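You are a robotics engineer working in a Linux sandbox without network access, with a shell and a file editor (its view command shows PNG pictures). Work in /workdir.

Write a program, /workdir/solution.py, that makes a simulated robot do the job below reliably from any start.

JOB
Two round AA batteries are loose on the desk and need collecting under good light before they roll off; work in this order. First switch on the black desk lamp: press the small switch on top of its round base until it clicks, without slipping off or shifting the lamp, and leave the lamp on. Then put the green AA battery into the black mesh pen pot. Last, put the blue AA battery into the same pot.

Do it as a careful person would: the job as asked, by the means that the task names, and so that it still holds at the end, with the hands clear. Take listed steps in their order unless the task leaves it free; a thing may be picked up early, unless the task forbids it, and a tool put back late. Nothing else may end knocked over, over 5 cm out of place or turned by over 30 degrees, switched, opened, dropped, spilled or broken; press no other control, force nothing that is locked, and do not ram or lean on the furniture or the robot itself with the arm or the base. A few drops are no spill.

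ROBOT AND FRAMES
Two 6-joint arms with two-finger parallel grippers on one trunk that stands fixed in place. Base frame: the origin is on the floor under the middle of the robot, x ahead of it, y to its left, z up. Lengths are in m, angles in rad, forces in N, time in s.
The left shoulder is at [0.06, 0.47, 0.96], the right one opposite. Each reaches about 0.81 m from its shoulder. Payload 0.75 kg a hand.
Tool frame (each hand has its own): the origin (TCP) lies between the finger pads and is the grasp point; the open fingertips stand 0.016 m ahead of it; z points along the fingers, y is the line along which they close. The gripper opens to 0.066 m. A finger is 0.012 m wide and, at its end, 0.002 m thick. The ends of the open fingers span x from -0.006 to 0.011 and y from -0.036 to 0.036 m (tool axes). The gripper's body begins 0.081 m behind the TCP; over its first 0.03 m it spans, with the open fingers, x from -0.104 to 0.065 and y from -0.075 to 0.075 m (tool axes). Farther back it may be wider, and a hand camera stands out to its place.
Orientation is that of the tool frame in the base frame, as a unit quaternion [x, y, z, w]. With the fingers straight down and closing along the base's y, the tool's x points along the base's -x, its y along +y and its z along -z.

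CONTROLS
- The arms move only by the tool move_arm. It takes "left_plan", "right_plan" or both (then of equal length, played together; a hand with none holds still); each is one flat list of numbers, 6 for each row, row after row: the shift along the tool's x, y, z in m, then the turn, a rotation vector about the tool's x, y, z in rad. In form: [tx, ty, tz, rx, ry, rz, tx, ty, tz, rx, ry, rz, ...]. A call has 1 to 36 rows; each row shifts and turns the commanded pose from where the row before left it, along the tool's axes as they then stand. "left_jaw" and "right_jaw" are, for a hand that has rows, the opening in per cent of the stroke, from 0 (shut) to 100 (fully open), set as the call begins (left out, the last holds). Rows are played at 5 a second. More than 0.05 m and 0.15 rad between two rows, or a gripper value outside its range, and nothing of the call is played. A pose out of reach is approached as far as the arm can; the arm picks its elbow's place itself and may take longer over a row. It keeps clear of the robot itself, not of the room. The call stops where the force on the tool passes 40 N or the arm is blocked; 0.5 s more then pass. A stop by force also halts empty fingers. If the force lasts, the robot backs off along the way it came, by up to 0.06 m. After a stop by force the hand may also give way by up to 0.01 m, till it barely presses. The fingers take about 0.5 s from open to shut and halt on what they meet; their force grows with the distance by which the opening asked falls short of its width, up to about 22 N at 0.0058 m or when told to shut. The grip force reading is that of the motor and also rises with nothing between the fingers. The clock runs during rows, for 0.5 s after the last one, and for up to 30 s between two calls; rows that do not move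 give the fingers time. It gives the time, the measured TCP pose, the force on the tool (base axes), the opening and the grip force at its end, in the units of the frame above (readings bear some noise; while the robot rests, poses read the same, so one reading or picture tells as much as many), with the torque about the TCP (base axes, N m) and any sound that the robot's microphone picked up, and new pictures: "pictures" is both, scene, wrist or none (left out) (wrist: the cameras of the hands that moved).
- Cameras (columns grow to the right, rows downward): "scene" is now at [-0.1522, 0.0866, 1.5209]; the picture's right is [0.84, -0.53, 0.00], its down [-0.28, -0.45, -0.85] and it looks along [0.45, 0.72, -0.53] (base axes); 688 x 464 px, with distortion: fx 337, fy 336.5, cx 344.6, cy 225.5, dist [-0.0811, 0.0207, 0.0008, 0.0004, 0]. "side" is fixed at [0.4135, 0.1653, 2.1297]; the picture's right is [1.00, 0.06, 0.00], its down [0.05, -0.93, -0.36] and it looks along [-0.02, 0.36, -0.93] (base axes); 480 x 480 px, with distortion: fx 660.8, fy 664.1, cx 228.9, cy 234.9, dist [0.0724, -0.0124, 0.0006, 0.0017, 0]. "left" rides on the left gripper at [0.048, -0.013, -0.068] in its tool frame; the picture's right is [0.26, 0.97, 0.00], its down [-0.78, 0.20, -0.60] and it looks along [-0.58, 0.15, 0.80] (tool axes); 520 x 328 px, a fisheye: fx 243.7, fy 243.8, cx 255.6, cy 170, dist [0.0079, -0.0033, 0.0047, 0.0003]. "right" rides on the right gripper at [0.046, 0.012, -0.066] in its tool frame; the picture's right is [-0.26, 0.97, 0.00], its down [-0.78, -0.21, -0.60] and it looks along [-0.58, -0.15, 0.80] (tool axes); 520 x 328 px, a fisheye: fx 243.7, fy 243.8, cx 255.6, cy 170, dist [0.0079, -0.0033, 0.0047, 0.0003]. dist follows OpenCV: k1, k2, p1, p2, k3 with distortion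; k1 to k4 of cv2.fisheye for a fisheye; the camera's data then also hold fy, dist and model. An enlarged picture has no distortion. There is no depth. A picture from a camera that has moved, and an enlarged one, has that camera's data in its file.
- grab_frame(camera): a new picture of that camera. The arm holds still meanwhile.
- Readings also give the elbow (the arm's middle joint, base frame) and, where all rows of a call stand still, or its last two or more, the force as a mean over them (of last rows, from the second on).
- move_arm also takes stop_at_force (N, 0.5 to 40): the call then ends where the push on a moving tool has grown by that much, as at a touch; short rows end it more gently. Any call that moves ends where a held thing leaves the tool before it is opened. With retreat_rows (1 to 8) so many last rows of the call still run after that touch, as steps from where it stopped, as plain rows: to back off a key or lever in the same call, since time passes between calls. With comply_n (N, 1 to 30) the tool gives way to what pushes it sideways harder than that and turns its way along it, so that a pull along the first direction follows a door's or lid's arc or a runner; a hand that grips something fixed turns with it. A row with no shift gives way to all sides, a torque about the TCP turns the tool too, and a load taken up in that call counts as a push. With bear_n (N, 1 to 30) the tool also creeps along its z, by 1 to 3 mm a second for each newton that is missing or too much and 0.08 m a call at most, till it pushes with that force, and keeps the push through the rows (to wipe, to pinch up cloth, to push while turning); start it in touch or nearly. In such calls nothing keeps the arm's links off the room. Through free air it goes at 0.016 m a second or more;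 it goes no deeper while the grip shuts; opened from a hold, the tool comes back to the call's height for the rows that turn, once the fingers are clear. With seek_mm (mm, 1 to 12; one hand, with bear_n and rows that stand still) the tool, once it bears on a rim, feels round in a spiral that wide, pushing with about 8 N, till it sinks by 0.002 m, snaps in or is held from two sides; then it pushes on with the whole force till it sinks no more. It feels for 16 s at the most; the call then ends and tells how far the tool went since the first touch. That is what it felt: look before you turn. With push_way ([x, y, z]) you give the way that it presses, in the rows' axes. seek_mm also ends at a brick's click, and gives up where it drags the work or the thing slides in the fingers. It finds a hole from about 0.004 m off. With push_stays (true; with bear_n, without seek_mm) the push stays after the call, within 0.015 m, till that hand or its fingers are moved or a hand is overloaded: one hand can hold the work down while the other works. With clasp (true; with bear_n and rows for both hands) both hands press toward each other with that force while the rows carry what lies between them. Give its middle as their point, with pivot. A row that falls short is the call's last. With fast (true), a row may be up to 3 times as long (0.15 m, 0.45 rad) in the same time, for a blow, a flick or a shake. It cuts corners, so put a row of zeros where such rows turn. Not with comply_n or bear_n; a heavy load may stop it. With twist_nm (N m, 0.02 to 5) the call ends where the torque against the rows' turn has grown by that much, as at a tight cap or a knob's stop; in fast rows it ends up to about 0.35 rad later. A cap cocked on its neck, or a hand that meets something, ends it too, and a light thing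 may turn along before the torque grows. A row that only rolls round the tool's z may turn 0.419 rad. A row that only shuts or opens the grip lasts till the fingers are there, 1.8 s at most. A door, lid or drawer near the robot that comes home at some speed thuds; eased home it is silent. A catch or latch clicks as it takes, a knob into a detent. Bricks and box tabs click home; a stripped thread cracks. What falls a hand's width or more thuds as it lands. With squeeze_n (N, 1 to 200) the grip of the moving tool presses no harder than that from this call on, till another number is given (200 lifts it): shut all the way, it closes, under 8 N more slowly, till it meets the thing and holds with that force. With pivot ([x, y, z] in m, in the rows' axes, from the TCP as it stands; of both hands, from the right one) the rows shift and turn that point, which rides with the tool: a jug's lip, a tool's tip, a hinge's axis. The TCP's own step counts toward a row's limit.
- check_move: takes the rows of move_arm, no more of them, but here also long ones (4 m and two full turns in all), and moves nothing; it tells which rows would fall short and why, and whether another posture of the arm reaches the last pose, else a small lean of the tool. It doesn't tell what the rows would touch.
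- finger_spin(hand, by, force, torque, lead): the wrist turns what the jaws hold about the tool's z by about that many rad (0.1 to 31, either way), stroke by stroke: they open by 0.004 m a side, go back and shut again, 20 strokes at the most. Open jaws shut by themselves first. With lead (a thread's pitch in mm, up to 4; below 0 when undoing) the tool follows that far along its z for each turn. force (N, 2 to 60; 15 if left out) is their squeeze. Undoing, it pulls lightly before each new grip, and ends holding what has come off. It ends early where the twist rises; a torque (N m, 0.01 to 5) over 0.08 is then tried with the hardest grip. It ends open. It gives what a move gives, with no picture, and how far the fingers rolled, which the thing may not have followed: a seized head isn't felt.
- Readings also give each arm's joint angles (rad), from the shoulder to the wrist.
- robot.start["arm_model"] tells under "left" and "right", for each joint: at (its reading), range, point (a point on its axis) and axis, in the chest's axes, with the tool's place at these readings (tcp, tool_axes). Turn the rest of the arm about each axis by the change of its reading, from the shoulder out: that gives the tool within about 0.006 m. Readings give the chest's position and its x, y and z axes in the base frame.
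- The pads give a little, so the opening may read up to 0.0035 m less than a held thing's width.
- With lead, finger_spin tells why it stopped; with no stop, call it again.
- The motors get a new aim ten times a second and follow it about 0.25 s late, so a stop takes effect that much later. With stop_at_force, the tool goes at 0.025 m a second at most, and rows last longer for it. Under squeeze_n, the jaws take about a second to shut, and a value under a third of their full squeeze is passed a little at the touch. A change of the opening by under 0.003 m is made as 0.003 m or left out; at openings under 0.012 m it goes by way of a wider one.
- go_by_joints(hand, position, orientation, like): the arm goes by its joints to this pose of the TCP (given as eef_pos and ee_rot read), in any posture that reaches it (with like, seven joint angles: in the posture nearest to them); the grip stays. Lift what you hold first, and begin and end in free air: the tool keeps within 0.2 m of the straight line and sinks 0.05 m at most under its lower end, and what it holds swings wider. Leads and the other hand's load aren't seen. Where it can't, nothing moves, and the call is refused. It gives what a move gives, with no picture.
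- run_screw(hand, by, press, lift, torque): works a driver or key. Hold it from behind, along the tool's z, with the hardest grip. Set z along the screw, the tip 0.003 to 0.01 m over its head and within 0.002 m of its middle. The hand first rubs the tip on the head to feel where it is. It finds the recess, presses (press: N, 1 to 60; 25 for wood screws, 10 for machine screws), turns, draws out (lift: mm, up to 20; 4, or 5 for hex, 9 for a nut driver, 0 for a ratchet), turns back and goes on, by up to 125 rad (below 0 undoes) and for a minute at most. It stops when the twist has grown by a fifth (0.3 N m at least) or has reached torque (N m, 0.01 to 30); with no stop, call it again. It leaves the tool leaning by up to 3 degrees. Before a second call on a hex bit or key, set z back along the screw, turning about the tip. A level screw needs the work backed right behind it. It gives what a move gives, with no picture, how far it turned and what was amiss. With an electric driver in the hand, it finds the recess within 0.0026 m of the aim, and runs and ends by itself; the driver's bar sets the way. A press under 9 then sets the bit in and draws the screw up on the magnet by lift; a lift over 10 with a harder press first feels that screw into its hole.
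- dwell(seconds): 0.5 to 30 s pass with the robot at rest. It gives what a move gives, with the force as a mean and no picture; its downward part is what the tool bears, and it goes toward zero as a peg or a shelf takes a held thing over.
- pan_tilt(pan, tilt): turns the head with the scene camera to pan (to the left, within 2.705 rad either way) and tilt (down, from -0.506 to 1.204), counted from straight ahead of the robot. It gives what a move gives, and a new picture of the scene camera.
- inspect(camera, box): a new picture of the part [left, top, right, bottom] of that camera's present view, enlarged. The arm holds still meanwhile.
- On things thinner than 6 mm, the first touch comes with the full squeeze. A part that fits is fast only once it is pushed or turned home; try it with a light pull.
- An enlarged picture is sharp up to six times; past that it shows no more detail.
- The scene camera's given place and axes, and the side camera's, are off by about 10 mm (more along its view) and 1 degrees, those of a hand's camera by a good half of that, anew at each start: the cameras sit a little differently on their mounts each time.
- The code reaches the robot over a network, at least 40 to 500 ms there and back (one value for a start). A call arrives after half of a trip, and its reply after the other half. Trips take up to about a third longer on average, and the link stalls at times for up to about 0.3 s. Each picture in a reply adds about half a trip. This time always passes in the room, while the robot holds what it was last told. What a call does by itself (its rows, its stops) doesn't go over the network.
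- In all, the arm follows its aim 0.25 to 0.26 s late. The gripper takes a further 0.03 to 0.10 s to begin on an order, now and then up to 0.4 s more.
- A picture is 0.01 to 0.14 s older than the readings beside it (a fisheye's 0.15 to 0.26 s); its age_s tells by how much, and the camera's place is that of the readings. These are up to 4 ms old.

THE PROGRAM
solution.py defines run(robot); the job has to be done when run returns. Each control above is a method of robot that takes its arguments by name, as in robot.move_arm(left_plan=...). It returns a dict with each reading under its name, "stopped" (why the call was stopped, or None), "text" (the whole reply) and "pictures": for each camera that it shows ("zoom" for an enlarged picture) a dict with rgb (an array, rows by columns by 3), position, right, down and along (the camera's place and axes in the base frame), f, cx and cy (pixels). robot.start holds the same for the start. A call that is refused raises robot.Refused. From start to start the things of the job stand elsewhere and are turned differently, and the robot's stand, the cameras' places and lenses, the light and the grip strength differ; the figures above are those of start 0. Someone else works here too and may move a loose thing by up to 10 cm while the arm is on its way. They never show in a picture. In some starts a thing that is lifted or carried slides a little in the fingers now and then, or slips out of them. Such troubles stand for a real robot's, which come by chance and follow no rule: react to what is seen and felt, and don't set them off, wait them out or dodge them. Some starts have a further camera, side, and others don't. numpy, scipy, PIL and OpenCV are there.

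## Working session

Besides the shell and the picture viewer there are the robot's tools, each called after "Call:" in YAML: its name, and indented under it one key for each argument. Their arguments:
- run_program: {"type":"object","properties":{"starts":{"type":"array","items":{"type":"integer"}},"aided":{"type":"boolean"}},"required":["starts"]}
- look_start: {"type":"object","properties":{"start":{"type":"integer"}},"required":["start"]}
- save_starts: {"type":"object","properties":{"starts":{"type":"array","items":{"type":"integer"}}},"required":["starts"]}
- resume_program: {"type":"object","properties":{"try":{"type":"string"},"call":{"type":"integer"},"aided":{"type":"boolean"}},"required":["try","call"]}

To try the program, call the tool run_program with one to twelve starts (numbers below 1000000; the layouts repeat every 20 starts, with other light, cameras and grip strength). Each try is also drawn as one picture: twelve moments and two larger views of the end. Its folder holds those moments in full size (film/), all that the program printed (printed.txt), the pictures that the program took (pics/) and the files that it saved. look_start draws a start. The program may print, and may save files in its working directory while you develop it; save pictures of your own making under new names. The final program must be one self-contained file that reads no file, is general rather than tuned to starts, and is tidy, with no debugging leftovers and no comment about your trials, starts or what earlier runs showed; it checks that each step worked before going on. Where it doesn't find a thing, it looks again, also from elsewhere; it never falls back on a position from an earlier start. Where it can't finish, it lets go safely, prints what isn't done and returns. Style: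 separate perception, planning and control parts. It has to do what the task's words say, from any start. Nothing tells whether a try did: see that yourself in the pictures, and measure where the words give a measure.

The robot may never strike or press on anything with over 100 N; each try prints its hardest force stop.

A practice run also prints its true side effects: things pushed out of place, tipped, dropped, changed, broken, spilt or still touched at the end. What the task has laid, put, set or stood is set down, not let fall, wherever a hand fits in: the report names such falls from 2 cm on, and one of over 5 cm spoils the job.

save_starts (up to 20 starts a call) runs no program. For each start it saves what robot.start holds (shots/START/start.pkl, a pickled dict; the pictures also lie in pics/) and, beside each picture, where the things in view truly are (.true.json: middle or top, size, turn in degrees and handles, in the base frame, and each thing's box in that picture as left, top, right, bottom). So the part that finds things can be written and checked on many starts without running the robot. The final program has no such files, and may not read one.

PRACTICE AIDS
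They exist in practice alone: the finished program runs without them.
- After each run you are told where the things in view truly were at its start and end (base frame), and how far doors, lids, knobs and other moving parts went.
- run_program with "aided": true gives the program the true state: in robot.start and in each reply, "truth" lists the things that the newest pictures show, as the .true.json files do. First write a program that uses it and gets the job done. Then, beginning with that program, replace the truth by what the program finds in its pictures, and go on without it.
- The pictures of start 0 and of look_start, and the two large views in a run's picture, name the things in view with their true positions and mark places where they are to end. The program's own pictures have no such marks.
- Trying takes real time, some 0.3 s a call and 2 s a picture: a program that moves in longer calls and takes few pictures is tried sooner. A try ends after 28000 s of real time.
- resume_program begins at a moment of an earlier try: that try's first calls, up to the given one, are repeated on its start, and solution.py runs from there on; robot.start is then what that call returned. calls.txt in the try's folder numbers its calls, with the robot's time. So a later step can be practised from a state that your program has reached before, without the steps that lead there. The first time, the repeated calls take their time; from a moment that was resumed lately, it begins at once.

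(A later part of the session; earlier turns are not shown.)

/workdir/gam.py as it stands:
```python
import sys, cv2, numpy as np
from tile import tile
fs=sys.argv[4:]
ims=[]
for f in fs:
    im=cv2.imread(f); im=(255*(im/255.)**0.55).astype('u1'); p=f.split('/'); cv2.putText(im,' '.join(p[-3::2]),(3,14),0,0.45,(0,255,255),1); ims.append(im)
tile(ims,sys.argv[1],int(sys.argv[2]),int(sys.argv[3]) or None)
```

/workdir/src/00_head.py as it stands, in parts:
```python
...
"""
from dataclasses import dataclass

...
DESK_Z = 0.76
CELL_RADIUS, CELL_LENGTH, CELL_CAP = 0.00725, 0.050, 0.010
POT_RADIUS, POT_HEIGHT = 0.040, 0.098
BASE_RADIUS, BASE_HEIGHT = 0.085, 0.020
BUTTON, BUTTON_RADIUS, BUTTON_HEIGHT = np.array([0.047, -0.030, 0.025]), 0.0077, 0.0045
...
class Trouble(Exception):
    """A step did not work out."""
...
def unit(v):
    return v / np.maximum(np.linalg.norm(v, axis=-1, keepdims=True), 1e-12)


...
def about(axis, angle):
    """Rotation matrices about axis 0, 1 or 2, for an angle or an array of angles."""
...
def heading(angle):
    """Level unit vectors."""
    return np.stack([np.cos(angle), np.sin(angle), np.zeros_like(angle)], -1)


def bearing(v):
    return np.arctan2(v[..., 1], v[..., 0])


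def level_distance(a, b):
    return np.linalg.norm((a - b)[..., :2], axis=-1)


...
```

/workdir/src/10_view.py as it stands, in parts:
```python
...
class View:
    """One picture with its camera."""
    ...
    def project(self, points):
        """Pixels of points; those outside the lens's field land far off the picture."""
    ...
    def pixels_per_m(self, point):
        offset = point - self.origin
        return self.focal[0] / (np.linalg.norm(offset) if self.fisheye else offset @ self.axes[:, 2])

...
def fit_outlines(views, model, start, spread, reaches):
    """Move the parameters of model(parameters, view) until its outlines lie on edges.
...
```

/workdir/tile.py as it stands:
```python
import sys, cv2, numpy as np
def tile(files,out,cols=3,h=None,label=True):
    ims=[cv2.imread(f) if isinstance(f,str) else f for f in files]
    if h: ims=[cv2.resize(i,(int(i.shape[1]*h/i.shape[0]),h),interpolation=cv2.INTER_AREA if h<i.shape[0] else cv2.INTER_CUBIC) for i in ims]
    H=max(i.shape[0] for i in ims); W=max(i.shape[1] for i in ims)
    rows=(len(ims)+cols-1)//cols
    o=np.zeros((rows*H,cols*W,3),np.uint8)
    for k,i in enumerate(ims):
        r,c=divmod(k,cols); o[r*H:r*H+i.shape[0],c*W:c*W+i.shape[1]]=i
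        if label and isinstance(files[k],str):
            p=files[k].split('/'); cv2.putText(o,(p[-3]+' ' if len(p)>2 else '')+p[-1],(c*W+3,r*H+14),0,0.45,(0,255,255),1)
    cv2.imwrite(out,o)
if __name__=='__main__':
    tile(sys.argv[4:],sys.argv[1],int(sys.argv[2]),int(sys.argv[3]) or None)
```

```bash
cd /workdir; cat > src/05_things.py <<'E'
# ------------------------------------------------------------------ the things

@dataclass
class Lamp:
    foot: np.ndarray
    yaw: float

    def place(self, offsets):
        return self.foot + np.asarray(offsets) @ about(2, self.yaw).T

    @property
    def button(self):
        return self.place(BUTTON)


@dataclass
class Cell:
    middle: np.ndarray
    axis: np.ndarray

    def points(self, count=7):
        reach = CELL_LENGTH / 2 - CELL_RADIUS / 2
        return self.middle + np.linspace(-reach, reach, count)[:, None] * self.axis


@dataclass
class Scene:
    """What is known of the desk: the lamp, the middle of the pot's foot, the loose cells."""
    lamp: Lamp = None
    pot: np.ndarray = None
    cells: dict = field(default_factory=dict)


E
cat > src/30_plan.py <<'E'
# ------------------------------------------------------------------ planning

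UPPER_ARM, ELBOW_OFFSET, FOREARM, HAND_LENGTH = 0.30585, 0.196, 0.3, 0.1997
TOOL_ON_WRIST = np.array([[0.0, 0, 1], [0, 1, 0], [-1, 0, 0]])
JOINT_LOW = np.array([-2.9, -1.7, 0.62, -2.0, 0.25, -2.95])
JOINT_HIGH = np.array([2.9, 1.19, 2.9, 2.0, 2.1, 2.95])
FOLDED = np.array([0.0, -0.65, 1.5, 0.0, 1.95, 0.0])
POINTING_DOWN = np.diag([-1.0, 1, -1])
DECK_MIDDLE, DECK_HALF = np.array([-0.15, 0, 0.435]), np.array([0.345, 0.66, 0.4])

# The gripper's body and its cameras as balls (x, y, z, radius) in the tool frame.
HAND_BALLS = np.array(
    [[x, y, -0.094, 0.021] for x in (-0.012, 0.012) for y in (-0.058, -0.03, 0, 0.03, 0.058)]
    + [[0.054, y, -0.078, 0.019] for y in (-0.013, 0.013)]
    + [[-0.088, 0, -0.118, 0.034], [-0.05, 0, -0.125, 0.03]]
    + [[0, 0, z, 0.042] for z in (-0.13, -0.165, -0.2)])


def arm_frames(shoulder, joints):
    """Elbow, wrist, TCP and tool axes for joint angles (..., 6)."""
    waist, lift, bend, roll, pitch, twist = np.moveaxis(joints, -1, 0)
    upper = about(2, waist) @ about(1, lift + ELBOW_OFFSET)
    fore = about(2, waist) @ about(1, lift + bend - np.pi / 2)
    elbow = shoulder + UPPER_ARM * upper[..., 2]
    wrist = elbow + FOREARM * fore[..., 0]
    axes = fore @ about(0, roll) @ about(1, pitch) @ about(0, twist) @ TOOL_ON_WRIST
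    return elbow, wrist, wrist + HAND_LENGTH * axes[..., 2], axes


def joints_for(shoulder, tcp, axes):
    """Joint angles, elbow up, for tool poses; the arm is stretched for those out of reach."""
    wrist = tcp - HAND_LENGTH * axes[..., 2] - shoulder
    span = np.linalg.norm(wrist, axis=-1)
    rise = np.arcsin(wrist[..., 2] / span)
    upper, fore = (np.arccos(np.clip((a * a + span * span - b * b) / (2 * a * span), -1, 1))
                   for a, b in ((UPPER_ARM, FOREARM), (FOREARM, UPPER_ARM)))
    waist, lift, slope = bearing(wrist), np.pi / 2 - rise - upper - ELBOW_OFFSET, fore - rise
    m = np.swapaxes(about(2, waist) @ about(1, slope), -1, -2) @ axes @ TOOL_ON_WRIST.T
    return np.stack([waist, lift, slope - lift + np.pi / 2, np.arctan2(m[..., 1, 0], -m[..., 2, 0]),
                     np.arccos(np.clip(m[..., 0, 0], -1, 1)), np.arctan2(m[..., 0, 1], m[..., 0, 2])], -1)


def joint_room(joints):
    return np.minimum(joints - JOINT_LOW, JOINT_HIGH - joints).min(-1)


def tool_axes(azimuth, pitch, sideways=0.0):
    """Fingers down, with the hand camera looking toward azimuth; pitch leans them that way."""
    return about(2, azimuth) @ about(1, -pitch) @ about(0, sideways) @ POINTING_DOWN


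def finger_balls(opening):
    """Points along the fingers' edges and balls within them."""
    depth = np.arange(0, 0.073, 0.008)
    z, thickness = TIP_Z - depth, TIP_THICKNESS + OUTER_SLOPE[1] * depth
    xs = TIP_X[0] + INNER_SLOPE[0] * depth, TIP_X[1] + OUTER_SLOPE[0] * depth
    half = [np.column_stack([x, opening / 2 + thickness, z, 0 * z]) for x in xs]
    half.append(np.column_stack([np.mean(xs, 0), opening / 2 + thickness / 2, z, thickness / 2]))
    half = np.concatenate(half)
    return np.concatenate([half, half * [1, -1, 1, 1]])


def rod_gap(points, start, end, radius):
    span = end - start
    share = np.clip((points - start) @ span / (span @ span), 0, 1)
    return np.linalg.norm(points - start - share[..., None] * span, axis=-1) - radius


def box_gap(*beyond):
    """Distance to a solid, from how far the points lie beyond it in each direction."""
    beyond = np.array(beyond)
    return np.linalg.norm(np.maximum(beyond, 0), axis=0) + np.minimum(beyond.max(0), 0)


def gaps(scene, points):
    """Distances from points to each known obstacle, by name."""
    z = points[..., 2]
    found = {"desk": z - DESK_Z,
             "deck": box_gap(*np.moveaxis(np.abs(points - DECK_MIDDLE) - DECK_HALF, -1, 0))}
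    if scene.lamp is not None:
        foot = scene.lamp.foot
        found["foot"] = box_gap(level_distance(points, foot) - BASE_RADIUS, z - foot[2] - BUTTON[2])
        found["stem"] = np.min([rod_gap(points, *scene.lamp.place([a, b]), r) for a, b, r in LAMP_RODS], 0)
    if scene.pot is not None:
        wall = np.abs(level_distance(points, scene.pot) - POT_RADIUS + POT_RIM / 2) - POT_RIM / 2
        found["pot"] = box_gap(wall, z - scene.pot[2] - POT_HEIGHT)
    for colour, cell in scene.cells.items():
        found[colour] = rod_gap(points, *cell.points(2), CELL_RADIUS)
    return found


def clearances(scene, shoulder, joints, opening, held=None):
    """For each obstacle: the least gap of the fingers (with their load) and of the rest of the arm."""
    elbow, wrist, tcp, axes = arm_frames(shoulder, joints)
    front = finger_balls(opening)
    if held is not None:
        front = np.concatenate([front, np.insert(held.points(), 3, CELL_RADIUS, axis=1)])
    balls = np.concatenate([front, HAND_BALLS])
    share = np.linspace(0, 1, 8)[:, None]
    points = np.concatenate([tcp[..., None, :] + balls[:, :3] @ np.swapaxes(axes, -1, -2),
                             elbow[..., None, :] + share * (wrist - elbow)[..., None, :]], -2)
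    radii = np.concatenate([balls[:, 3], np.full(len(share), 0.045)])
    return {name: ((gap - radii)[..., :len(front)].min(-1), (gap - radii)[..., len(front):].min(-1))
            for name, gap in gaps(scene, points).items()}


def clearance(scene, shoulder, joints, opening, held=None, touch=()):
    """The least gap of all; the fingers may touch the obstacles named in touch."""
    return np.min([body if name in touch else np.minimum(fingers, body) for name, (fingers, body)
                   in clearances(scene, shoulder, joints, opening, held).items()], 0)


def grid(*values):
    return [v.ravel() for v in np.meshgrid(*values)]


@dataclass
class Approach:
    """A working pose of one arm, and the step from it to where the hand first looks at the work."""
    side: str
    tcp: np.ndarray
    axes: np.ndarray
    standoff: np.ndarray
    opening: float
    merit: float


def best_approach(scene, side, shoulder, tcp, axes, standoff, opening, liking, enough, **contact):
    """Of many poses, the one with the best sum of liking and clearance (counted up to enough)."""
    way = tcp[:, None] + np.array([0, 0.25, 0.6, 1])[:, None] * standoff[:, None]
    joints = joints_for(shoulder, way, axes[:, None])
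    room = joint_room(joints).min(1)
    usable = np.flatnonzero((room > 0) & (np.ptp(joints[..., 5], axis=1) < 1))
    if not len(usable):
        return None
    gap = clearance(scene, shoulder, joints[usable], opening, **contact)
    merit = (np.minimum(gap.min(1), enough) + 0.3 * np.minimum(gap[:, -1], 0.06)
             + 0.03 * np.minimum(room[usable], 0.15) + liking[usable] - (gap.min(1) < 0.002))
    best = usable[merit.argmax()]
    if gap[merit.argmax()].min() < 0.002:
        return None
    return Approach(side, tcp[best], axes[best], standoff[best], opening, merit.max())


def best_of(approaches):
    return max(filter(None, approaches), key=lambda approach: approach.merit, default=None)


def plan_press(scene, shoulders):
    """Shut fingers lean away from the camera, so that it sees their leading corner meet the button."""
    azimuth, pitch = grid(np.radians(np.arange(0, 360, 7.5)), np.radians([14, 20, 26, 32]))
    axes = tool_axes(azimuth, pitch)
    tcp = scene.lamp.button - axes @ PRESS_POINT
    standoff = 0.075 * UP - 0.07 * heading(azimuth)
    liking = -0.02 * np.abs(pitch - np.radians(22))
    return best_of(best_approach(scene, side, shoulder, tcp, axes, standoff, 0.0, liking, 0.04,
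                                 touch=("desk", "foot")) for side, shoulder in shoulders.items())


def grasp_place(cell, axes, opening):
    """TCP for holding a cell off its middle, long end toward the camera, fingertips at the desk."""
    along = cell.axis * np.sign(axes[..., 0] @ cell.axis)[..., None]
    tcp = cell.middle - GRIP_OFFSET * along - axes @ [np.mean(TIP_X), 0, TIP_Z]
    lowest = tcp[..., 2] + (axes[..., 2, :] @ finger_balls(opening)[:, :3].T).min(-1)
    desk = cell.middle[2] - CELL_RADIUS
    return tcp + axes[..., 2] * ((desk + TIP_GAP - lowest) / axes[..., 2, 2])[..., None]


def plan_grasp(scene, shoulders, cell):
    """A grip across the cell; leaning toward its long end makes that end hang low in the pot."""
    end, pitch, sideways = grid([0, np.pi], np.radians(np.arange(-24, 43, 6)), np.radians(np.arange(-20, 21, 5)))
    axes = tool_axes(bearing(cell.axis) + end, pitch, sideways)
    standoff = 0.125 * axes[..., 2] / axes[:, 2:, 2] + 0.02 * axes[..., 0]
    liking = -0.006 * np.abs(pitch + np.radians(18)) - 0.025 * np.abs(sideways)
    return best_of(best_approach(scene, side, shoulder, grasp_place(cell, axes, opening), axes, standoff,
                                 opening, liking + 0.45 * opening, 0.025, touch=("desk",))
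                   for side, shoulder in shoulders.items() for opening in (0.042, 0.033, 0.026))


def plan_release(scene, side, shoulder, held, keep_axes=None):
    """The cell as deep in the pot as the fingers fit."""
    facing = bearing(scene.pot - shoulder) + np.radians([-30, -15, 0, 15, 30])
    choices = tool_axes(*grid(facing, np.radians(np.arange(10, 56, 7.5)))) if keep_axes is None else keep_axes[None]
    choice, ahead, depth = grid(np.arange(len(choices)), np.arange(-0.008, 0.025, 0.004), np.arange(-0.016, 0.041, 0.008))
    axes = choices[choice]
    tips = scene.pot + (POT_HEIGHT - depth)[:, None] * UP - ahead[:, None] * unit(axes[..., 0] * [1, 1, 0])
    tcp = tips - axes @ [np.mean(TIP_X), 0, TIP_Z]
    load = tcp[:, None] + held.points() @ np.swapaxes(axes, -1, -2)
    lowest = load[..., 2].min(1) - scene.pot[2] - POT_HEIGHT
    inside = level_distance(load, scene.pot).max(1) < POT_RADIUS - POT_RIM - CELL_RADIUS - 0.004
    standoff = (0.06 - lowest)[:, None] * UP + 0.02 * unit(axes[..., 0] * [1, 1, 0])
    return best_approach(scene, side, shoulder, tcp[inside], axes[inside], standoff[inside], RELEASE_OPENING,
                         -0.25 * lowest[inside], 0.007, held=held)


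def path_cost(scene, shoulder, start, end, opening, held):
    """Cost and least gap of straight moves in joint space; nearness to things costs much."""
    start, end = np.broadcast_arrays(start, end)
    joints = start[:, None] + np.linspace(0, 1, 17)[1:-1, None] * (end - start)[:, None]
    each = clearances(scene, shoulder, joints, opening, held)
    gap = np.min(list(each.values()), (0, 1))
    low = np.maximum(POT_HEIGHT + 0.02 - each["desk"][0], 0)
    length = np.linalg.norm((end - start) * [0.5, 0.4, 0.3, 0.1, 0.15, 0.06], axis=-1)
    worry = (np.maximum(0.07 - gap, 0) / 0.01) ** 2 + 2 * (low / 0.02) ** 2
    return length * (1 + worry.mean(1)), gap.min(1)


def plan_path(scene, shoulder, start, goal, opening, held=None):
    """Corners of a path in joint space that stays clear of everything known."""
    needed = min(0.025, 0.7 * clearance(scene, shoulder, np.array([start, goal]), opening, held).min())
    random = np.random.default_rng(0)

    def cost(a, b):
        value, gap = path_cost(scene, shoulder, a, b, opening, held)
        return value + 1e3 * (gap < needed)

    corners, total = [start, (2 * start + goal) / 3, (start + 2 * goal) / 3, goal], np.inf
    for spread in (1.0, 1.0, 0.6, 0.6, 0.3, 0.3, 0.15, 0.15):
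        for i in (1, 2):
            tries = corners[i] + spread * random.normal(size=(40, 6)) * [0.35, 0.4, 0.4, 0.15, 0.3, 0.3]
            tries = np.vstack([corners[i], np.clip(tries, JOINT_LOW, JOINT_HIGH)])
            corners[i] = tries[(cost(corners[i - 1], tries) + cost(tries, corners[i + 1])).argmin()]
        before, total = total, cost(np.array(corners[:-1]), np.array(corners[1:])).sum()
        if total < 1e3 and spread < 0.5 and total > 0.97 * before:
            break
    if total >= 1e3:
        raise Trouble("there is no clear way for the arm")
    return corners[1:]


E
python3 - <<'E'
import re
s=open('/workdir/src/00_head.py').read()
s=s.replace("from dataclasses import dataclass","from dataclasses import dataclass, field")
s=s.replace("POT_RADIUS, POT_HEIGHT = 0.040, 0.098","POT_RADIUS, POT_HEIGHT, POT_RIM = 0.040, 0.098, 0.003")
s=s.replace("""
UP = np""","""LAMP_RODS = [((0, 0, 0.02), (0, 0, 0.05), 0.019), ((0, 0, 0.05), (0, 0.045, 0.275), 0.016),
             ((0, 0.005, 0.05), (0, 0.033, 0.15), 0.014), ((0, 0.045, 0.275), (0, -0.17, 0.41), 0.018),
             ((0, -0.19, 0.42), (0, -0.2, 0.38), 0.04), ((0, -0.215, 0.345), (0, -0.22, 0.335), 0.08)]

# A finger in the tool frame: its tip, and how two of its edges run back from there (x, y per m).
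TIP_X, TIP_Z, TIP_THICKNESS = (0.0004, 0.0101), 0.016, 0.0019
OUTER_SLOPE, INNER_SLOPE = (0.2055, 0.4232), (-0.3522, 0.0953)
PRESS_POINT = np.array([TIP_X[1], 0, TIP_Z])
FULL_OPENING, RELEASE_OPENING = 0.066, 0.020
GRIP_OFFSET, TIP_GAP = 0.007, 0.001

UP = np""")
open('/workdir/src/00_head.py','w').write(s)
E
cat > lib.py <<'E'
import glob,pickle,json,time
for f in sorted(glob.glob('/workdir/src/*.py')): exec(compile(open(f).read(),f,'exec'))
np.set_printoptions(precision=4,suppress=True,linewidth=200)
SH={'left':np.array([0.06,0.47,0.96]),'right':np.array([0.06,-0.47,0.96])}
def truth_scene(things):
    sc=Scene(); n=0
    for t in things:
        c=np.array(t['centre'],float)
        if t['name']=='desk lamp':
            yaw=np.radians(t['yaw']); sc.lamp=Lamp(np.r_[(c+about(2,yaw)@[0,0.102,0])[:2],DESK_Z],yaw)
        if t['name']=='pen pot': sc.pot=c-[0,0,0.049]
        if t['name']=='rechargeable cell': sc.cells[f'c{n}']=Cell(c,heading(np.radians(t['yaw']))); n+=1
    return sc
def start_scene(s):
    return truth_scene(json.load(open(f'/workdir/shots/{s}/pics/000_side.true.json'))['things'])
E
cat > t_plan.py <<'E'
from lib import *
print(arm_frames(SH['left'],FOLDED))
for s in range(20):
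    sc=start_scene(s)
    if sc.lamp is None or sc.pot is None: print(s,'incomplete',sc); continue
    t=time.time(); a=plan_press(sc,SH); q=joints_for(SH[a.side],a.tcp,a.axes)
    z=a.axes[:,2]; o=f"{s:2d} press {a.side[0]} az {np.degrees(bearing(z)):4.0f} tilt {np.degrees(np.arccos(-z[2])):3.0f} gap {clearance(sc,SH[a.side],q,0,touch=('desk','foot'))*1000:3.0f} so {clearance(sc,SH[a.side],joints_for(SH[a.side],a.tcp+a.standoff,a.axes),0)*1000:3.0f} room {joint_room(q):.2f}"
    for k,c in sc.cells.items():
        s2=Scene(sc.lamp,sc.pot,{j:d for j,d in sc.cells.items() if j!=k})
        g=plan_grasp(s2,{'left':SH['left']},c)
        if g is None: o+=' | none'; continue
        q=joints_for(SH['left'],g.tcp,g.axes); held=Cell((c.middle-g.tcp)@g.axes,c.axis@g.axes)
        o+=f" | w {g.opening*1000:.0f} p {np.degrees(np.arcsin(-g.axes[2,0])):3.0f} s {np.degrees(np.arcsin(g.axes[2,1])):3.0f} gap {clearance(s2,SH['left'],q,g.opening,touch=('desk',))*1000:3.0f}"
        r=plan_release(s2,'left',SH['left'],held)
        if r is None: o+=' norel'; continue
        q=joints_for(SH['left'],r.tcp,r.axes); P=r.tcp+held.points()@r.axes.T
        o+=f" rel t {np.degrees(np.arccos(-r.axes[2,2])):3.0f} low {(P[:,2].min()-0.770)*1000:3.0f} mid {(P[:,2].mean()-0.770)*1000:3.0f} gap {clearance(s2,SH['left'],q,RELEASE_OPENING,held)*1000:2.0f}"
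    print(o,f'{time.time()-t:.1f}s')
E
python3 t_plan.py
```

```text
(array([-0.0741,  0.47  ,  1.2349]), array([0.1512, 0.47  , 1.4329]), array([0.2181, 0.47  , 1.2447]), array([[-0.9422,  0.    ,  0.335 ],
       [ 0.    ,  1.    ,  0.    ],
       [-0.335 ,  0.    , -0.9422]]))Traceback (most recent call last):
  File "/workdir/t_plan.py", line 6, in <module>
    t=time.time(); a=plan_press(sc,SH); q=joints_for(SH[a.side],a.tcp,a.axes)
                                                        ^^^^^^
AttributeError: 'NoneType' object has no attribute 'side'
```

```bash
cd /workdir; cat > t2.py <<'E'
from lib import *
for s in (0,1):
    sc=start_scene(s); print(sc)
    for side in SH:
      for az in range(0,120,15):
        A=tool_axes(np.radians(az),np.radians(26)); p=sc.lamp.button-A@PRESS_POINT; q=joints_for(SH[side],p,A)
        if joint_room(q)>-0.2: print(side,az,q,{k:(round(v[0]*1000),round(v[1]*1000)) for k,v in clearances(sc,SH[side],q,0).items()})
E
python3 t2.py
```

```text
Scene(lamp=Lamp(foot=array([0.5779, 0.5821, 0.76  ]), yaw=np.float64(0.7853981633974483)), pot=array([0.479, 0.771, 0.76 ]), cells={'c0': Cell(middle=array([0.265, 0.822, 0.767]), axis=array([-0.9272,  0.3746,  0.    ])), 'c1': Cell(middle=array([0.411, 0.555, 0.767]), axis=array([-0.225 ,  0.9744,  0.    ]))})
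left 0 [ 0.2497  0.7435  1.3788 -0.1969  0.5867  0.3899] {'desk': (25, 71), 'deck': (393, 269), 'foot': (0, 46), 'stem': (7, -49), 'pot': (141, 99), 'c0': (357, 321), 'c1': (183, 139)}
left 15 [ 0.2054  0.7371  1.3915  0.0465  0.5603 -0.0901] {'desk': (25, 71), 'deck': (386, 271), 'foot': (0, 46), 'stem': (6, -34), 'pot': (147, 103), 'c0': (358, 326), 'c1': (187, 140)}
left 30 [ 0.1619  0.751   1.3641  0.2718  0.616  -0.5514] {'desk': (25, 71), 'deck': (382, 272), 'foot': (0, 46), 'stem': (-2, -30), 'pot': (157, 113), 'c0': (363, 328), 'c1': (181, 140)}
left 45 [ 0.1238  0.7851  1.297   0.413   0.7356 -0.9248] {'desk': (25, 71), 'deck': (383, 270), 'foot': (0, 46), 'stem': (-11, -31), 'pot': (162, 125), 'c0': (372, 336), 'c1': (178, 146)}
left 60 [ 0.0944  0.8389  1.1907  0.4758  0.8947 -1.2136] {'desk': (25, 71), 'deck': (387, 263), 'foot': (0, 46), 'stem': (1, -32), 'pot': (164, 137), 'c0': (383, 349), 'c1': (179, 159)}
left 75 [ 0.0754  0.9132  1.0436  0.4887  1.0784 -1.4451] {'desk': (25, 71), 'deck': (395, 250), 'foot': (0, 46), 'stem': (8, -25), 'pot': (168, 152), 'c0': (386, 360), 'c1': (184, 161)}
left 90 [ 0.0675  1.0123  0.8464  0.4736  1.2834 -1.6401] {'desk': (25, 71), 'deck': (405, 233), 'foot': (0, 46), 'stem': (14, -8), 'pot': (174, 161), 'c0': (389, 374), 'c1': (193, 168)}
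left 105 [ 0.0698  1.1602  0.5506  0.4453  1.5282 -1.8041] {'desk': (25, 71), 'deck': (407, 206), 'foot': (0, 47), 'stem': (15, 8), 'pot': (182, 157), 'c0': (394, 368), 'c1': (203, 180)}
Scene(lamp=Lamp(foot=array([ 0.47 , -0.147,  0.76 ]), yaw=np.float64(0.0)), pot=array([0.493, 0.063, 0.76 ]), cells={'c0': Cell(middle=array([0.32 , 0.079, 0.767]), axis=array([-0.1564,  0.9877,  0.    ])), 'c1': Cell(middle=array([0.386, 0.014, 0.767]), axis=array([ 0.6691, -0.7431,  0.    ]))})
right 0 [ 0.6678  0.6602  1.5422 -0.4794  0.6292  1.0145] {'desk': (25, 71), 'deck': (277, 223), 'foot': (0, 46), 'stem': (-11, -31), 'pot': (168, 125), 'c0': (255, 228), 'c1': (170, 150)}
right 15 [ 0.6263  0.6309  1.5994 -0.3279  0.5066  0.6195] {'desk': (25, 71), 'deck': (270, 222), 'foot': (0, 46), 'stem': (1, -32), 'pot': (169, 135), 'c0': (262, 231), 'c1': (178, 155)}
right 30 [ 0.5788  0.6188  1.623  -0.056   0.4472  0.1001] {'desk': (25, 71), 'deck': (267, 227), 'foot': (0, 46), 'stem': (8, -25), 'pot': (172, 149), 'c0': (271, 240), 'c1': (189, 166)}
right 45 [ 0.5304  0.6246  1.6117  0.2435  0.4764 -0.4474] {'desk': (25, 71), 'deck': (268, 229), 'foot': (0, 46), 'stem': (14, -8), 'pot': (177, 165), 'c0': (281, 253), 'c1': (194, 179)}
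right 60 [ 0.4863  0.6479  1.5662  0.4391  0.5806 -0.8883] {'desk': (25, 71), 'deck': (272, 230), 'foot': (0, 47), 'stem': (15, -10), 'pot': (184, 166), 'c0': (284, 265), 'c1': (195, 191)}
right 75 [ 0.4507  0.6876  1.4886  0.5225  0.7271 -1.2116] {'desk': (25, 71), 'deck': (279, 237), 'foot': (0, 49), 'stem': (20, -24), 'pot': (192, 162), 'c0': (287, 279), 'c1': (196, 204)}
right 90 [ 0.4263  0.742   1.3818  0.5375  0.8939 -1.4603] {'desk': (25, 71), 'deck': (290, 247), 'foot': (0, 53), 'stem': (23, -34), 'pot': (192, 160), 'c0': (289, 294), 'c1': (196, 218)}
right 105 [ 0.4138  0.8094  1.2489  0.5165  1.0704 -1.668 ] {'desk': (25, 71), 'deck': (292, 256), 'foot': (0, 57), 'stem': (25, -37), 'pot': (192, 161), 'c0': (289, 291), 'c1': (196, 216)}
```

```bash
cd /workdir; cat > t2.py <<'E'
from lib import *
def detail(sc,S,q):
    e,w,p,A=arm_frames(S,q); B=np.concatenate([finger_balls(0),HAND_BALLS]); P=np.concatenate([p+B[:,:3]@A.T,e+np.linspace(0,1,8)[:,None]*(w-e)]); r=np.r_[B[:,3],[0.045]*8]
    o=''
    for k,(a,b,rr) in enumerate(LAMP_RODS):
        g=rod_gap(P,*sc.lamp.place([a,b]),rr)-r; i=g.argmin(); o+=f" | {g[i]*1000:4.0f} {(B[i,:3]*1000).round().astype(int).tolist() if i<len(B) else 'f%d'%(i-len(B))!s:18s}"
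    return o
for s,side,azs in ((0,'left',(60,75,90,105)),(1,'right',(30,45,60,75))):
    sc=start_scene(s)
    for az in azs:
      for t in (0,14,28,40):
        A=tool_axes(np.radians(az),np.radians(t)); p=sc.lamp.button-A@PRESS_POINT; q=joints_for(SH[side],p,A)
        print(az,f'{t:2d} {joint_room(q):5.2f}',detail(sc,SH[side],q))
E
python3 t2.py; python3 gam.py t.png 2 460 runs/007_start1/pics/005_scene.png runs/007_start1/pics/039_scene.png runs/007_start1/pics/041_scene.png runs/007_start1/pics/000_side.png
```

```text
60  0 -0.03  |   21 [18, 19, -24]      |  -34 f5                 |   -5 [12, 58, -94]      |  -26 f5                 |  144 f7                 |   97 f7                
60 14  0.27  |   13 [20, 22, -32]      |  -32 [12, 58, -94]      |  -25 [12, 58, -94]      |   -3 f6                 |  129 f7                 |   79 f7                
60 28  0.36  |    5 [20, 22, -32]      |  -35 [-12, 58, -94]     |  -25 [-12, 58, -94]     |   36 f6                 |  136 f7                 |   81 f7                
60 40  0.38  |    1 [20, 22, -32]      |  -17 [-12, 58, -94]     |  -11 [-12, 58, -94]     |   67 [-88, 0, -118]     |  157 f7                 |   98 f7                
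75  0  0.01  |   19 [18, 19, -24]      |  -35 f5                 |  -16 [12, 58, -94]      |  -27 f5                 |  146 f7                 |   99 f7                
75 14  0.23  |   15 [20, 22, -32]      |  -25 [12, 58, -94]      |  -17 [-12, 58, -94]     |    1 f6                 |  122 f7                 |   71 f7                
75 28  0.28  |   12 [20, 22, -32]      |  -21 [-12, 58, -94]     |  -10 [-12, 58, -94]     |   41 f6                 |  120 f7                 |   62 f7                
75 40  0.28  |   12 [20, 22, -32]      |   -2 [-12, 58, -94]     |    7 [-12, 58, -94]     |   68 [-88, 0, -118]     |  136 f7                 |   73 f7                
90  0  0.05  |   20 [18, 19, -24]      |  -35 f5                 |  -16 [12, 58, -94]      |  -29 f5                 |  147 f7                 |  100 f7                
90 14  0.17  |   19 [18, 19, -24]      |  -27 [-12, 58, -94]     |  -14 [-12, 58, -94]     |    4 f5                 |  116 f7                 |   64 f7                
90 28  0.18  |   18 [2, 11, -32]       |   -5 [-12, 58, -94]     |    7 [-12, 58, -94]     |   43 f5                 |  107 f7                 |   45 f7                
90 40  0.14  |   18 [2, 11, -32]       |   15 [-12, 58, -94]     |   25 [-12, 58, -94]     |   70 [-88, 0, -118]     |  119 f7                 |   50 f7                
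105  0  0.08  |   20 [2, 11, -32]       |  -35 f5                 |  -22 [-12, 58, -94]     |  -29 f5                 |  148 f7                 |  101 f7                
105 14  0.03  |   21 [2, 9, -24]        |  -14 [-12, 58, -94]     |   -1 [-12, 58, -94]     |    4 f5                 |  112 f7                 |   59 f7                
105 28 -0.09  |   22 [2, 9, -24]        |   11 [-12, 58, -94]     |   23 [-12, 58, -94]     |   46 f5                 |   98 f7                 |   34 f7                
105 40 -0.42  |   24 [-11, 15, -16]     |   24 [-19, 26, -40]     |   31 [-14, 19, -24]     |   71 [-88, 0, -118]     |  108 f7                 |   34 f7                
30  0  0.30  |   19 [18, 19, -24]      |  -20 [12, 58, -94]      |  -16 [12, 58, -94]      |    3 f5                 |   59 f3                 |   14 f3                
30 14  0.48  |   15 [20, 22, -32]      |  -25 [12, 58, -94]      |  -17 [-12, 58, -94]     |   16 f6                 |   59 f4                 |   15 f4                
30 28  0.14  |   12 [20, 22, -32]      |  -21 [-12, 58, -94]     |  -10 [-12, 58, -94]     |   52 f6                 |   71 f4                 |   24 f4                
30 40 -0.20  |   12 [20, 22, -32]      |   -2 [-12, 58, -94]     |    7 [-12, 58, -94]     |   68 [-88, 0, -118]     |   88 f4                 |   39 f4                
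45  0  0.30  |   20 [18, 19, -24]      |  -28 [12, 58, -94]      |  -16 [12, 58, -94]      |    2 f5                 |   61 f3                 |   15 f3                
45 14  0.47  |   19 [18, 19, -24]      |  -27 [-12, 58, -94]     |  -14 [-12, 58, -94]     |   19 f6                 |   53 f4                 |    7 f4                
45 28  0.17  |   18 [2, 11, -32]       |   -5 [-12, 58, -94]     |    7 [-12, 58, -94]     |   54 f6                 |   56 f4                 |    7 f4                
45 40 -0.06  |   18 [2, 11, -32]       |   15 [-12, 58, -94]     |   25 [-12, 58, -94]     |   70 [-88, 0, -118]     |   69 f4                 |   15 f5                
60  0  0.30  |   20 [2, 11, -32]       |  -29 [-12, 58, -94]     |  -22 [-12, 58, -94]     |    2 f5                 |   62 f3                 |   17 f3                
60 14  0.46  |   21 [2, 9, -24]        |  -14 [-12, 58, -94]     |   -1 [-12, 58, -94]     |   21 f6                 |   46 f4                 |   -1 f4                
60 28  0.29  |   22 [2, 9, -24]        |   11 [-12, 58, -94]     |   23 [-12, 58, -94]     |   54 f5                 |   43 f4                 |  -10 f4                
60 40  0.17  |   24 [-11, 15, -16]     |   24 [-19, 26, -40]     |   31 [-14, 19, -24]     |   72 [-88, 0, -118]     |   52 f4                 |   -8 f4                
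75  0  0.31  |   19 [2, 11, -32]       |  -26 [-12, 58, -94]     |  -13 [-12, 58, -94]     |    1 f5                 |   63 f3                 |   18 f3                
75 14  0.44  |   21 [-11, 15, -16]     |    1 [-12, 58, -94]     |   14 [-12, 58, -94]     |   22 f5                 |   41 f3                 |   -7 f4                
75 28  0.45  |   23 [-11, 15, -16]     |   13 [-88, 0, -118]     |   29 [-88, 0, -118]     |   51 f5                 |   32 f4                 |  -26 f4                
75 40  0.40  |   26 [-11, 15, -16]     |   29 [-11, 15, -16]     |   35 [-8, 12, -8]       |   73 [-88, 0, -118]     |   38 f4                 |  -29 f4                
```

View /workdir/t.png

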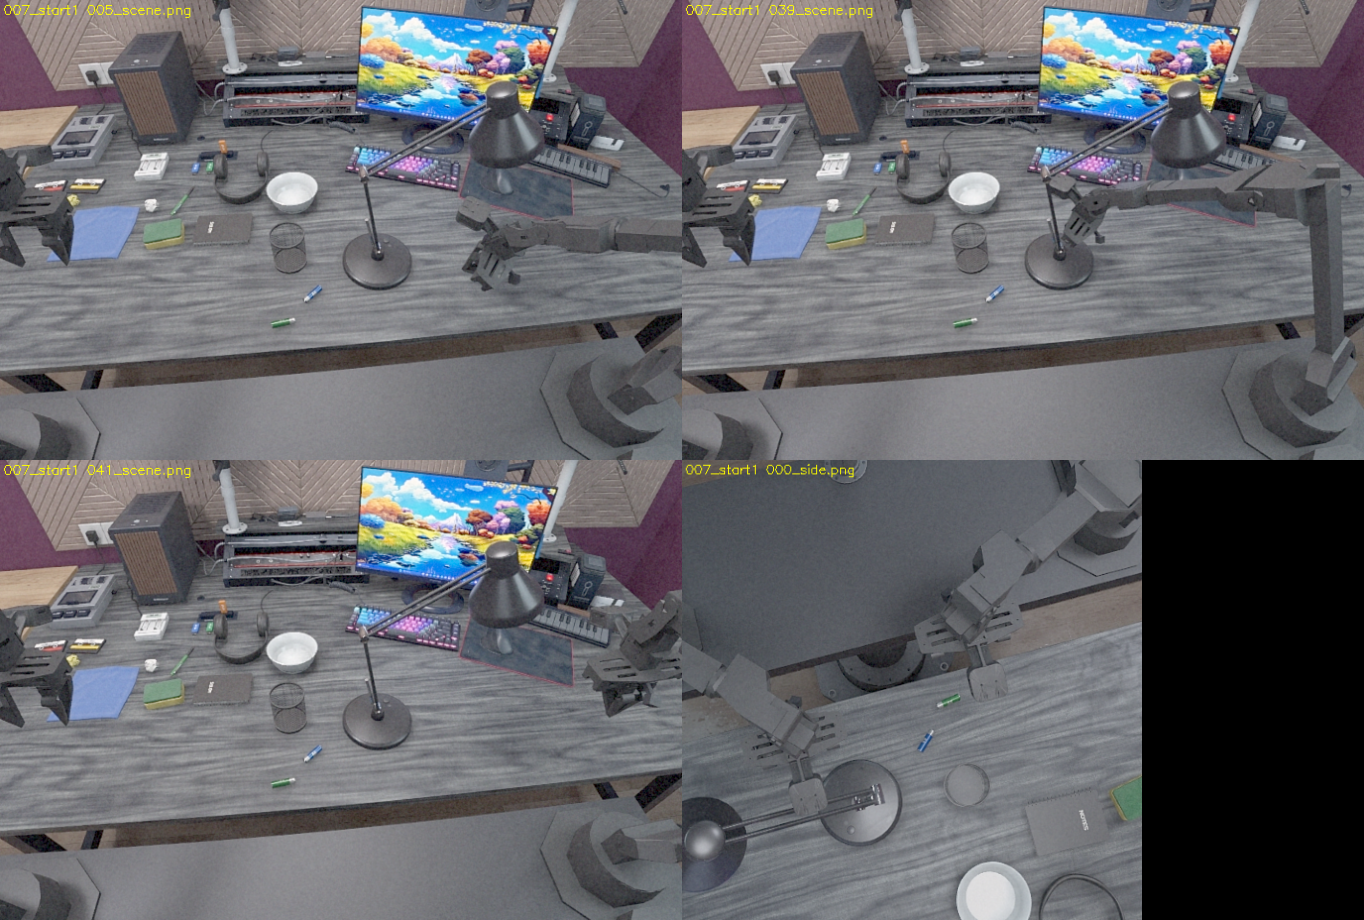

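```bash
cd /workdir; cat > t3.py <<'E'
from lib import *
from tile import tile
def load(path):
    d=json.load(open(path+'.json')); d['rgb']=cv2.imread(path+'.png')[...,::-1]; return View(d)
def bright(v,k=1): return cv2.resize((255*(v.rgb[...,::-1]/255)**0.55).astype('u1'),None,fx=k,fy=k,interpolation=cv2.INTER_CUBIC)
def ball(im,v,p,r,k,c=(0,255,255),off=0):
    u=(v.project(np.array(p,float))+off+0.5)*k; cv2.circle(im,tuple(u.astype(int)),int(r*v.pixels_per_m(np.array(p))*k),c,1)
if __name__=='__main__':
    L=pickle.load(open('runs/007_start1/log.pkl','rb')); sc=start_scene(1)
    k=4; ims=[]
    for name in('039_scene','005_scene'):
        v=load('runs/007_start1/pics/'+name); im=bright(v,k)
        off=np.array([380.5,263.5])-v.project(sc.lamp.foot+[0,0,0.01])
        r=[e[-1] for e in L if e[0]=='go' and e[1]=='right']
        r=min(r,key=lambda r:abs(r['clock']-(28.8 if name[:3]=='039' else 6.6)))
        q=joints_for(SH['right'],np.array(r['right_eef_pos']),Rotation.from_quat(r['right_ee_rot']).as_matrix()); e,w,p,A=arm_frames(SH['right'],q); print(off)
        for s in np.linspace(0,1,8): ball(im,v,e+s*(w-e),0.045,k,off=off)
        for b in HAND_BALLS: ball(im,v,p+A@b[:3],b[3],k,(0,255,0),off=off)
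        for a,b,rr in LAMP_RODS:
            for s in np.linspace(0,1,5): ball(im,v,sc.lamp.place(np.array(a)*s+np.array(b)*(1-s)),rr,k,(255,0,255),off=off)
        ims.append(im[60*k:310*k,330*k:688*k])
    tile(ims,'t.png',1)
E
python3 t3.py
```

```text
[3.7525 6.8728]
[3.7546 6.9136]
```

View /workdir/t.png

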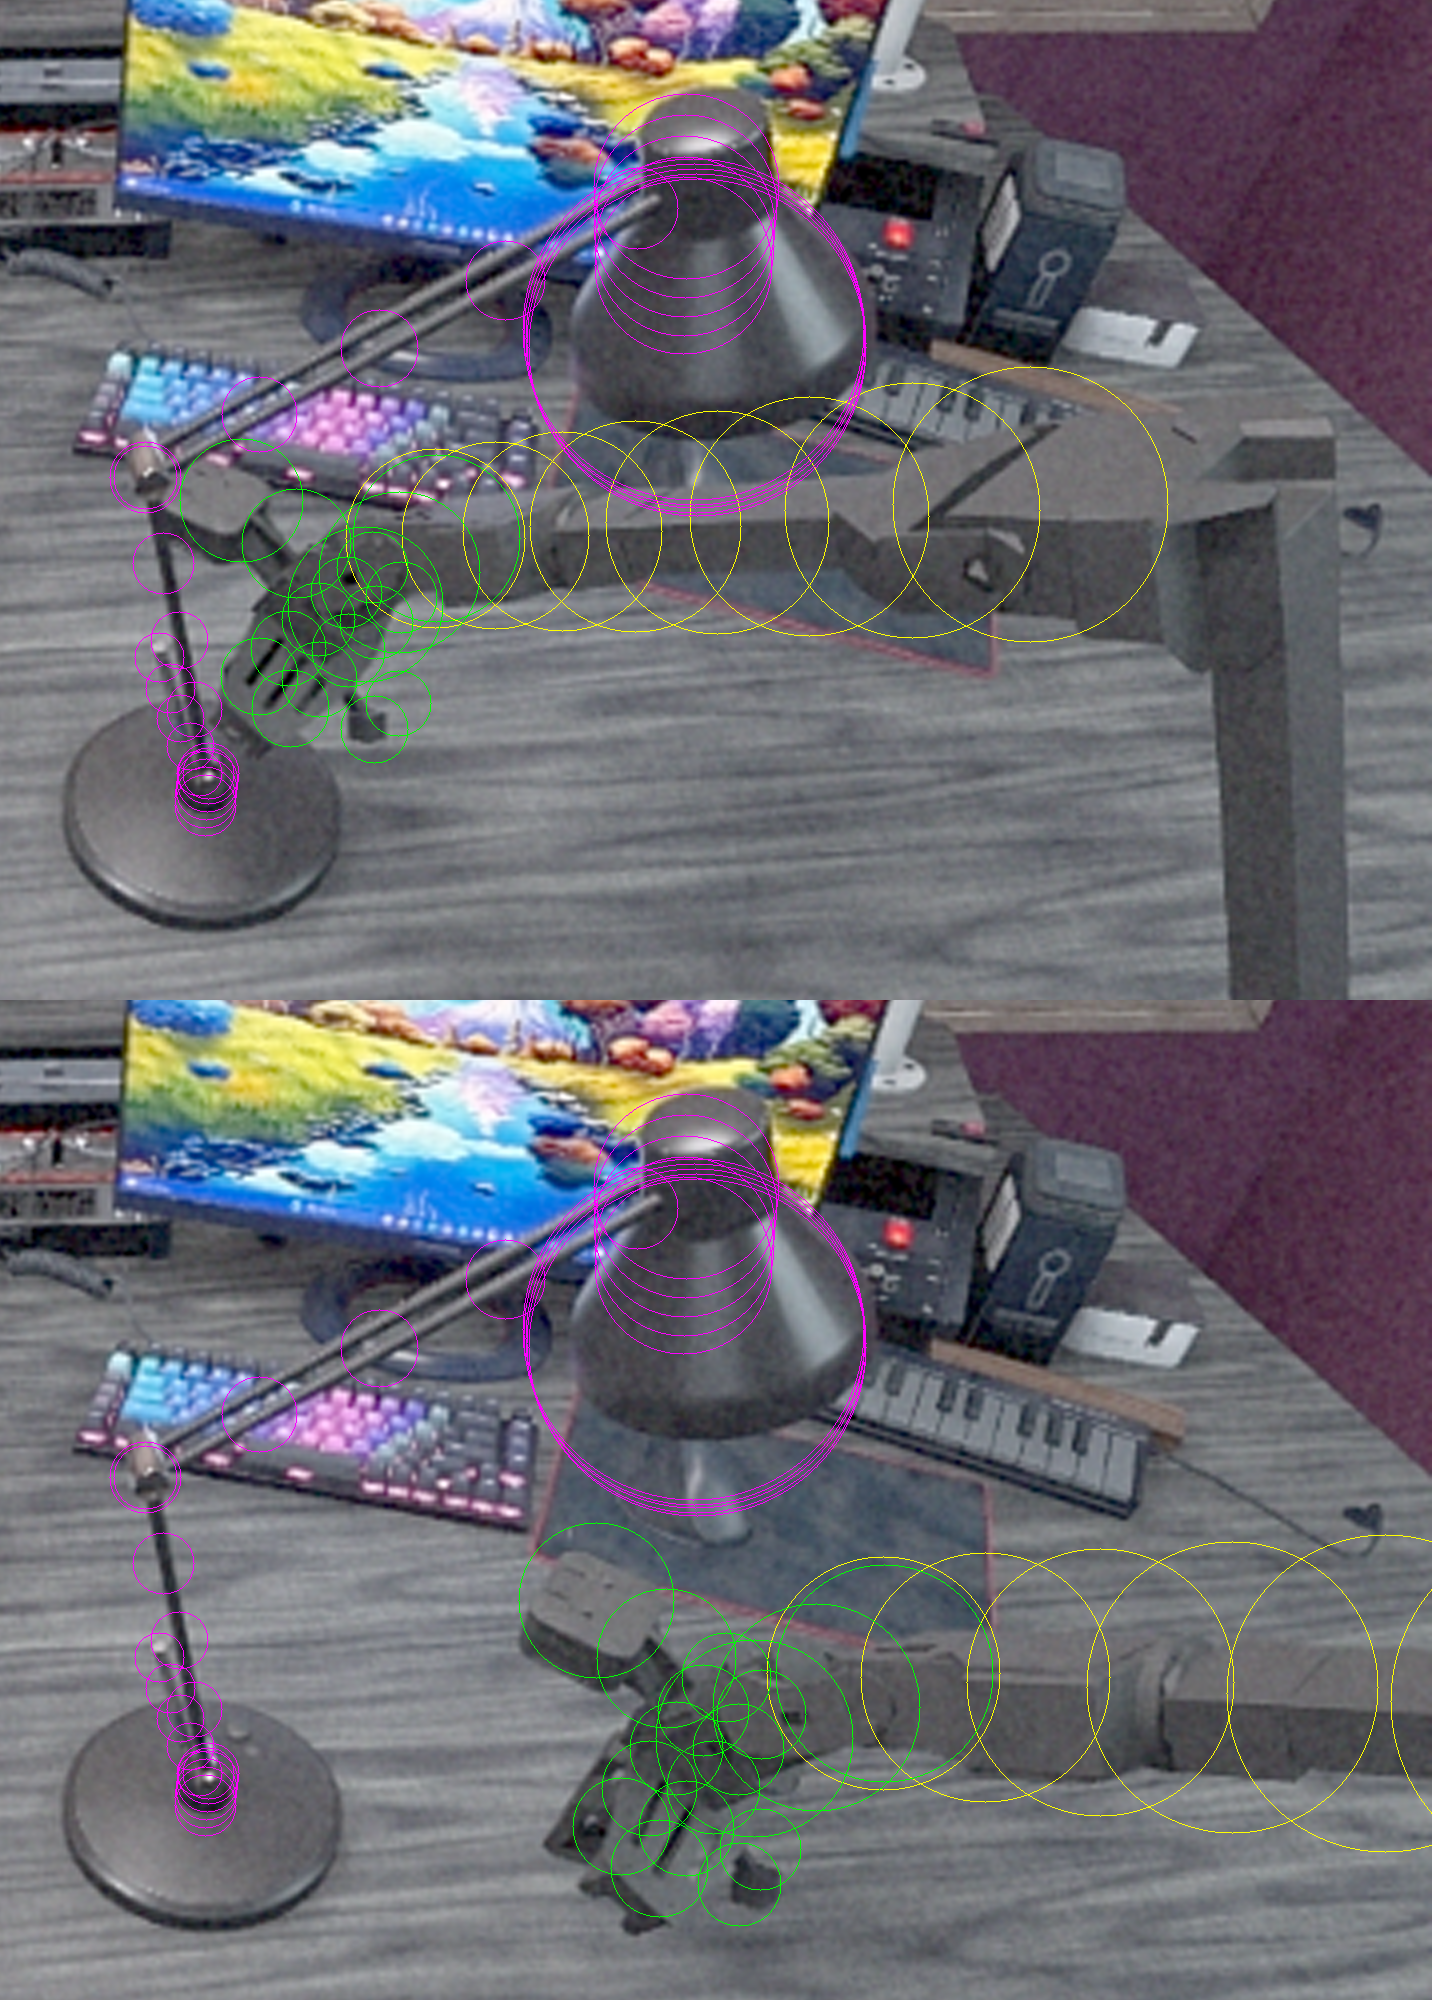

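```bash
cd /workdir; cat > t4.py <<'E'
from lib import *
from t3 import *
ims=[]
O=np.array([0,-0.222,0.325]); T=np.array([0,-0.188,0.448]); ax=unit(T-O); e1=np.array([1.,0,0]); e2=np.cross(ax,e1)
for s,cam in [(1,'side'),(2,'side'),(5,'side'),(7,'side'),(0,'scene'),(20,'scene'),(9,'side'),(13,'side'),(4,'side'),(14,'side'),(16,'side'),(18,'side')]:
    v=load(f'shots/{s}/pics/000_{cam}'); L=start_scene(s).lamp; k=4; im=bright(v,k)
    m=lambda x,v:arc(L.foot+[x[0],x[1],0.012],0.085,0.,np.pi,60)
    x,sc=fit_outlines([v],m,[0,0],[0.02,0.02],[14,8,4,2]); L=Lamp(L.foot+[*x,0],L.yaw)
    a=np.linspace(0,2*np.pi,60)[:,None]; pts=[]
    for h,r in((0,0.07),(0.015,0.069),(0.075,0.031),(0.125,0.028)): pts.append(L.place(O+h*ax+r*(np.cos(a)*e1+np.sin(a)*e2)))
    for x in(-0.009,0.009):
        pts.append(L.place(np.linspace([x,0,0.045],[x,0.045,0.275],20))); pts.append(L.place(np.linspace([x,0.045,0.275],[x,-0.17,0.41],20)))
    pts.append(L.place(np.linspace([0,0.012,0.06],[0,0.033,0.15],8)))
    U=(v.project(np.concatenate(pts))+0.5)*k
    for u in U: cv2.circle(im,tuple(u.astype(int)),1,(0,255,255),-1)
    U=U[(U>-1000).all(1)]; c=(U.min(0)+U.max(0))/2; h=np.ptp(U,axis=0).max()*0.62
    ims.append(cv2.resize(cv2.getRectSubPix(im,(int(2*h),int(2*h)),tuple(c)),(500,500),interpolation=cv2.INTER_AREA))
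tile(ims,'t.png',4)
E
python3 t4.py
```

```text
(no output)
```

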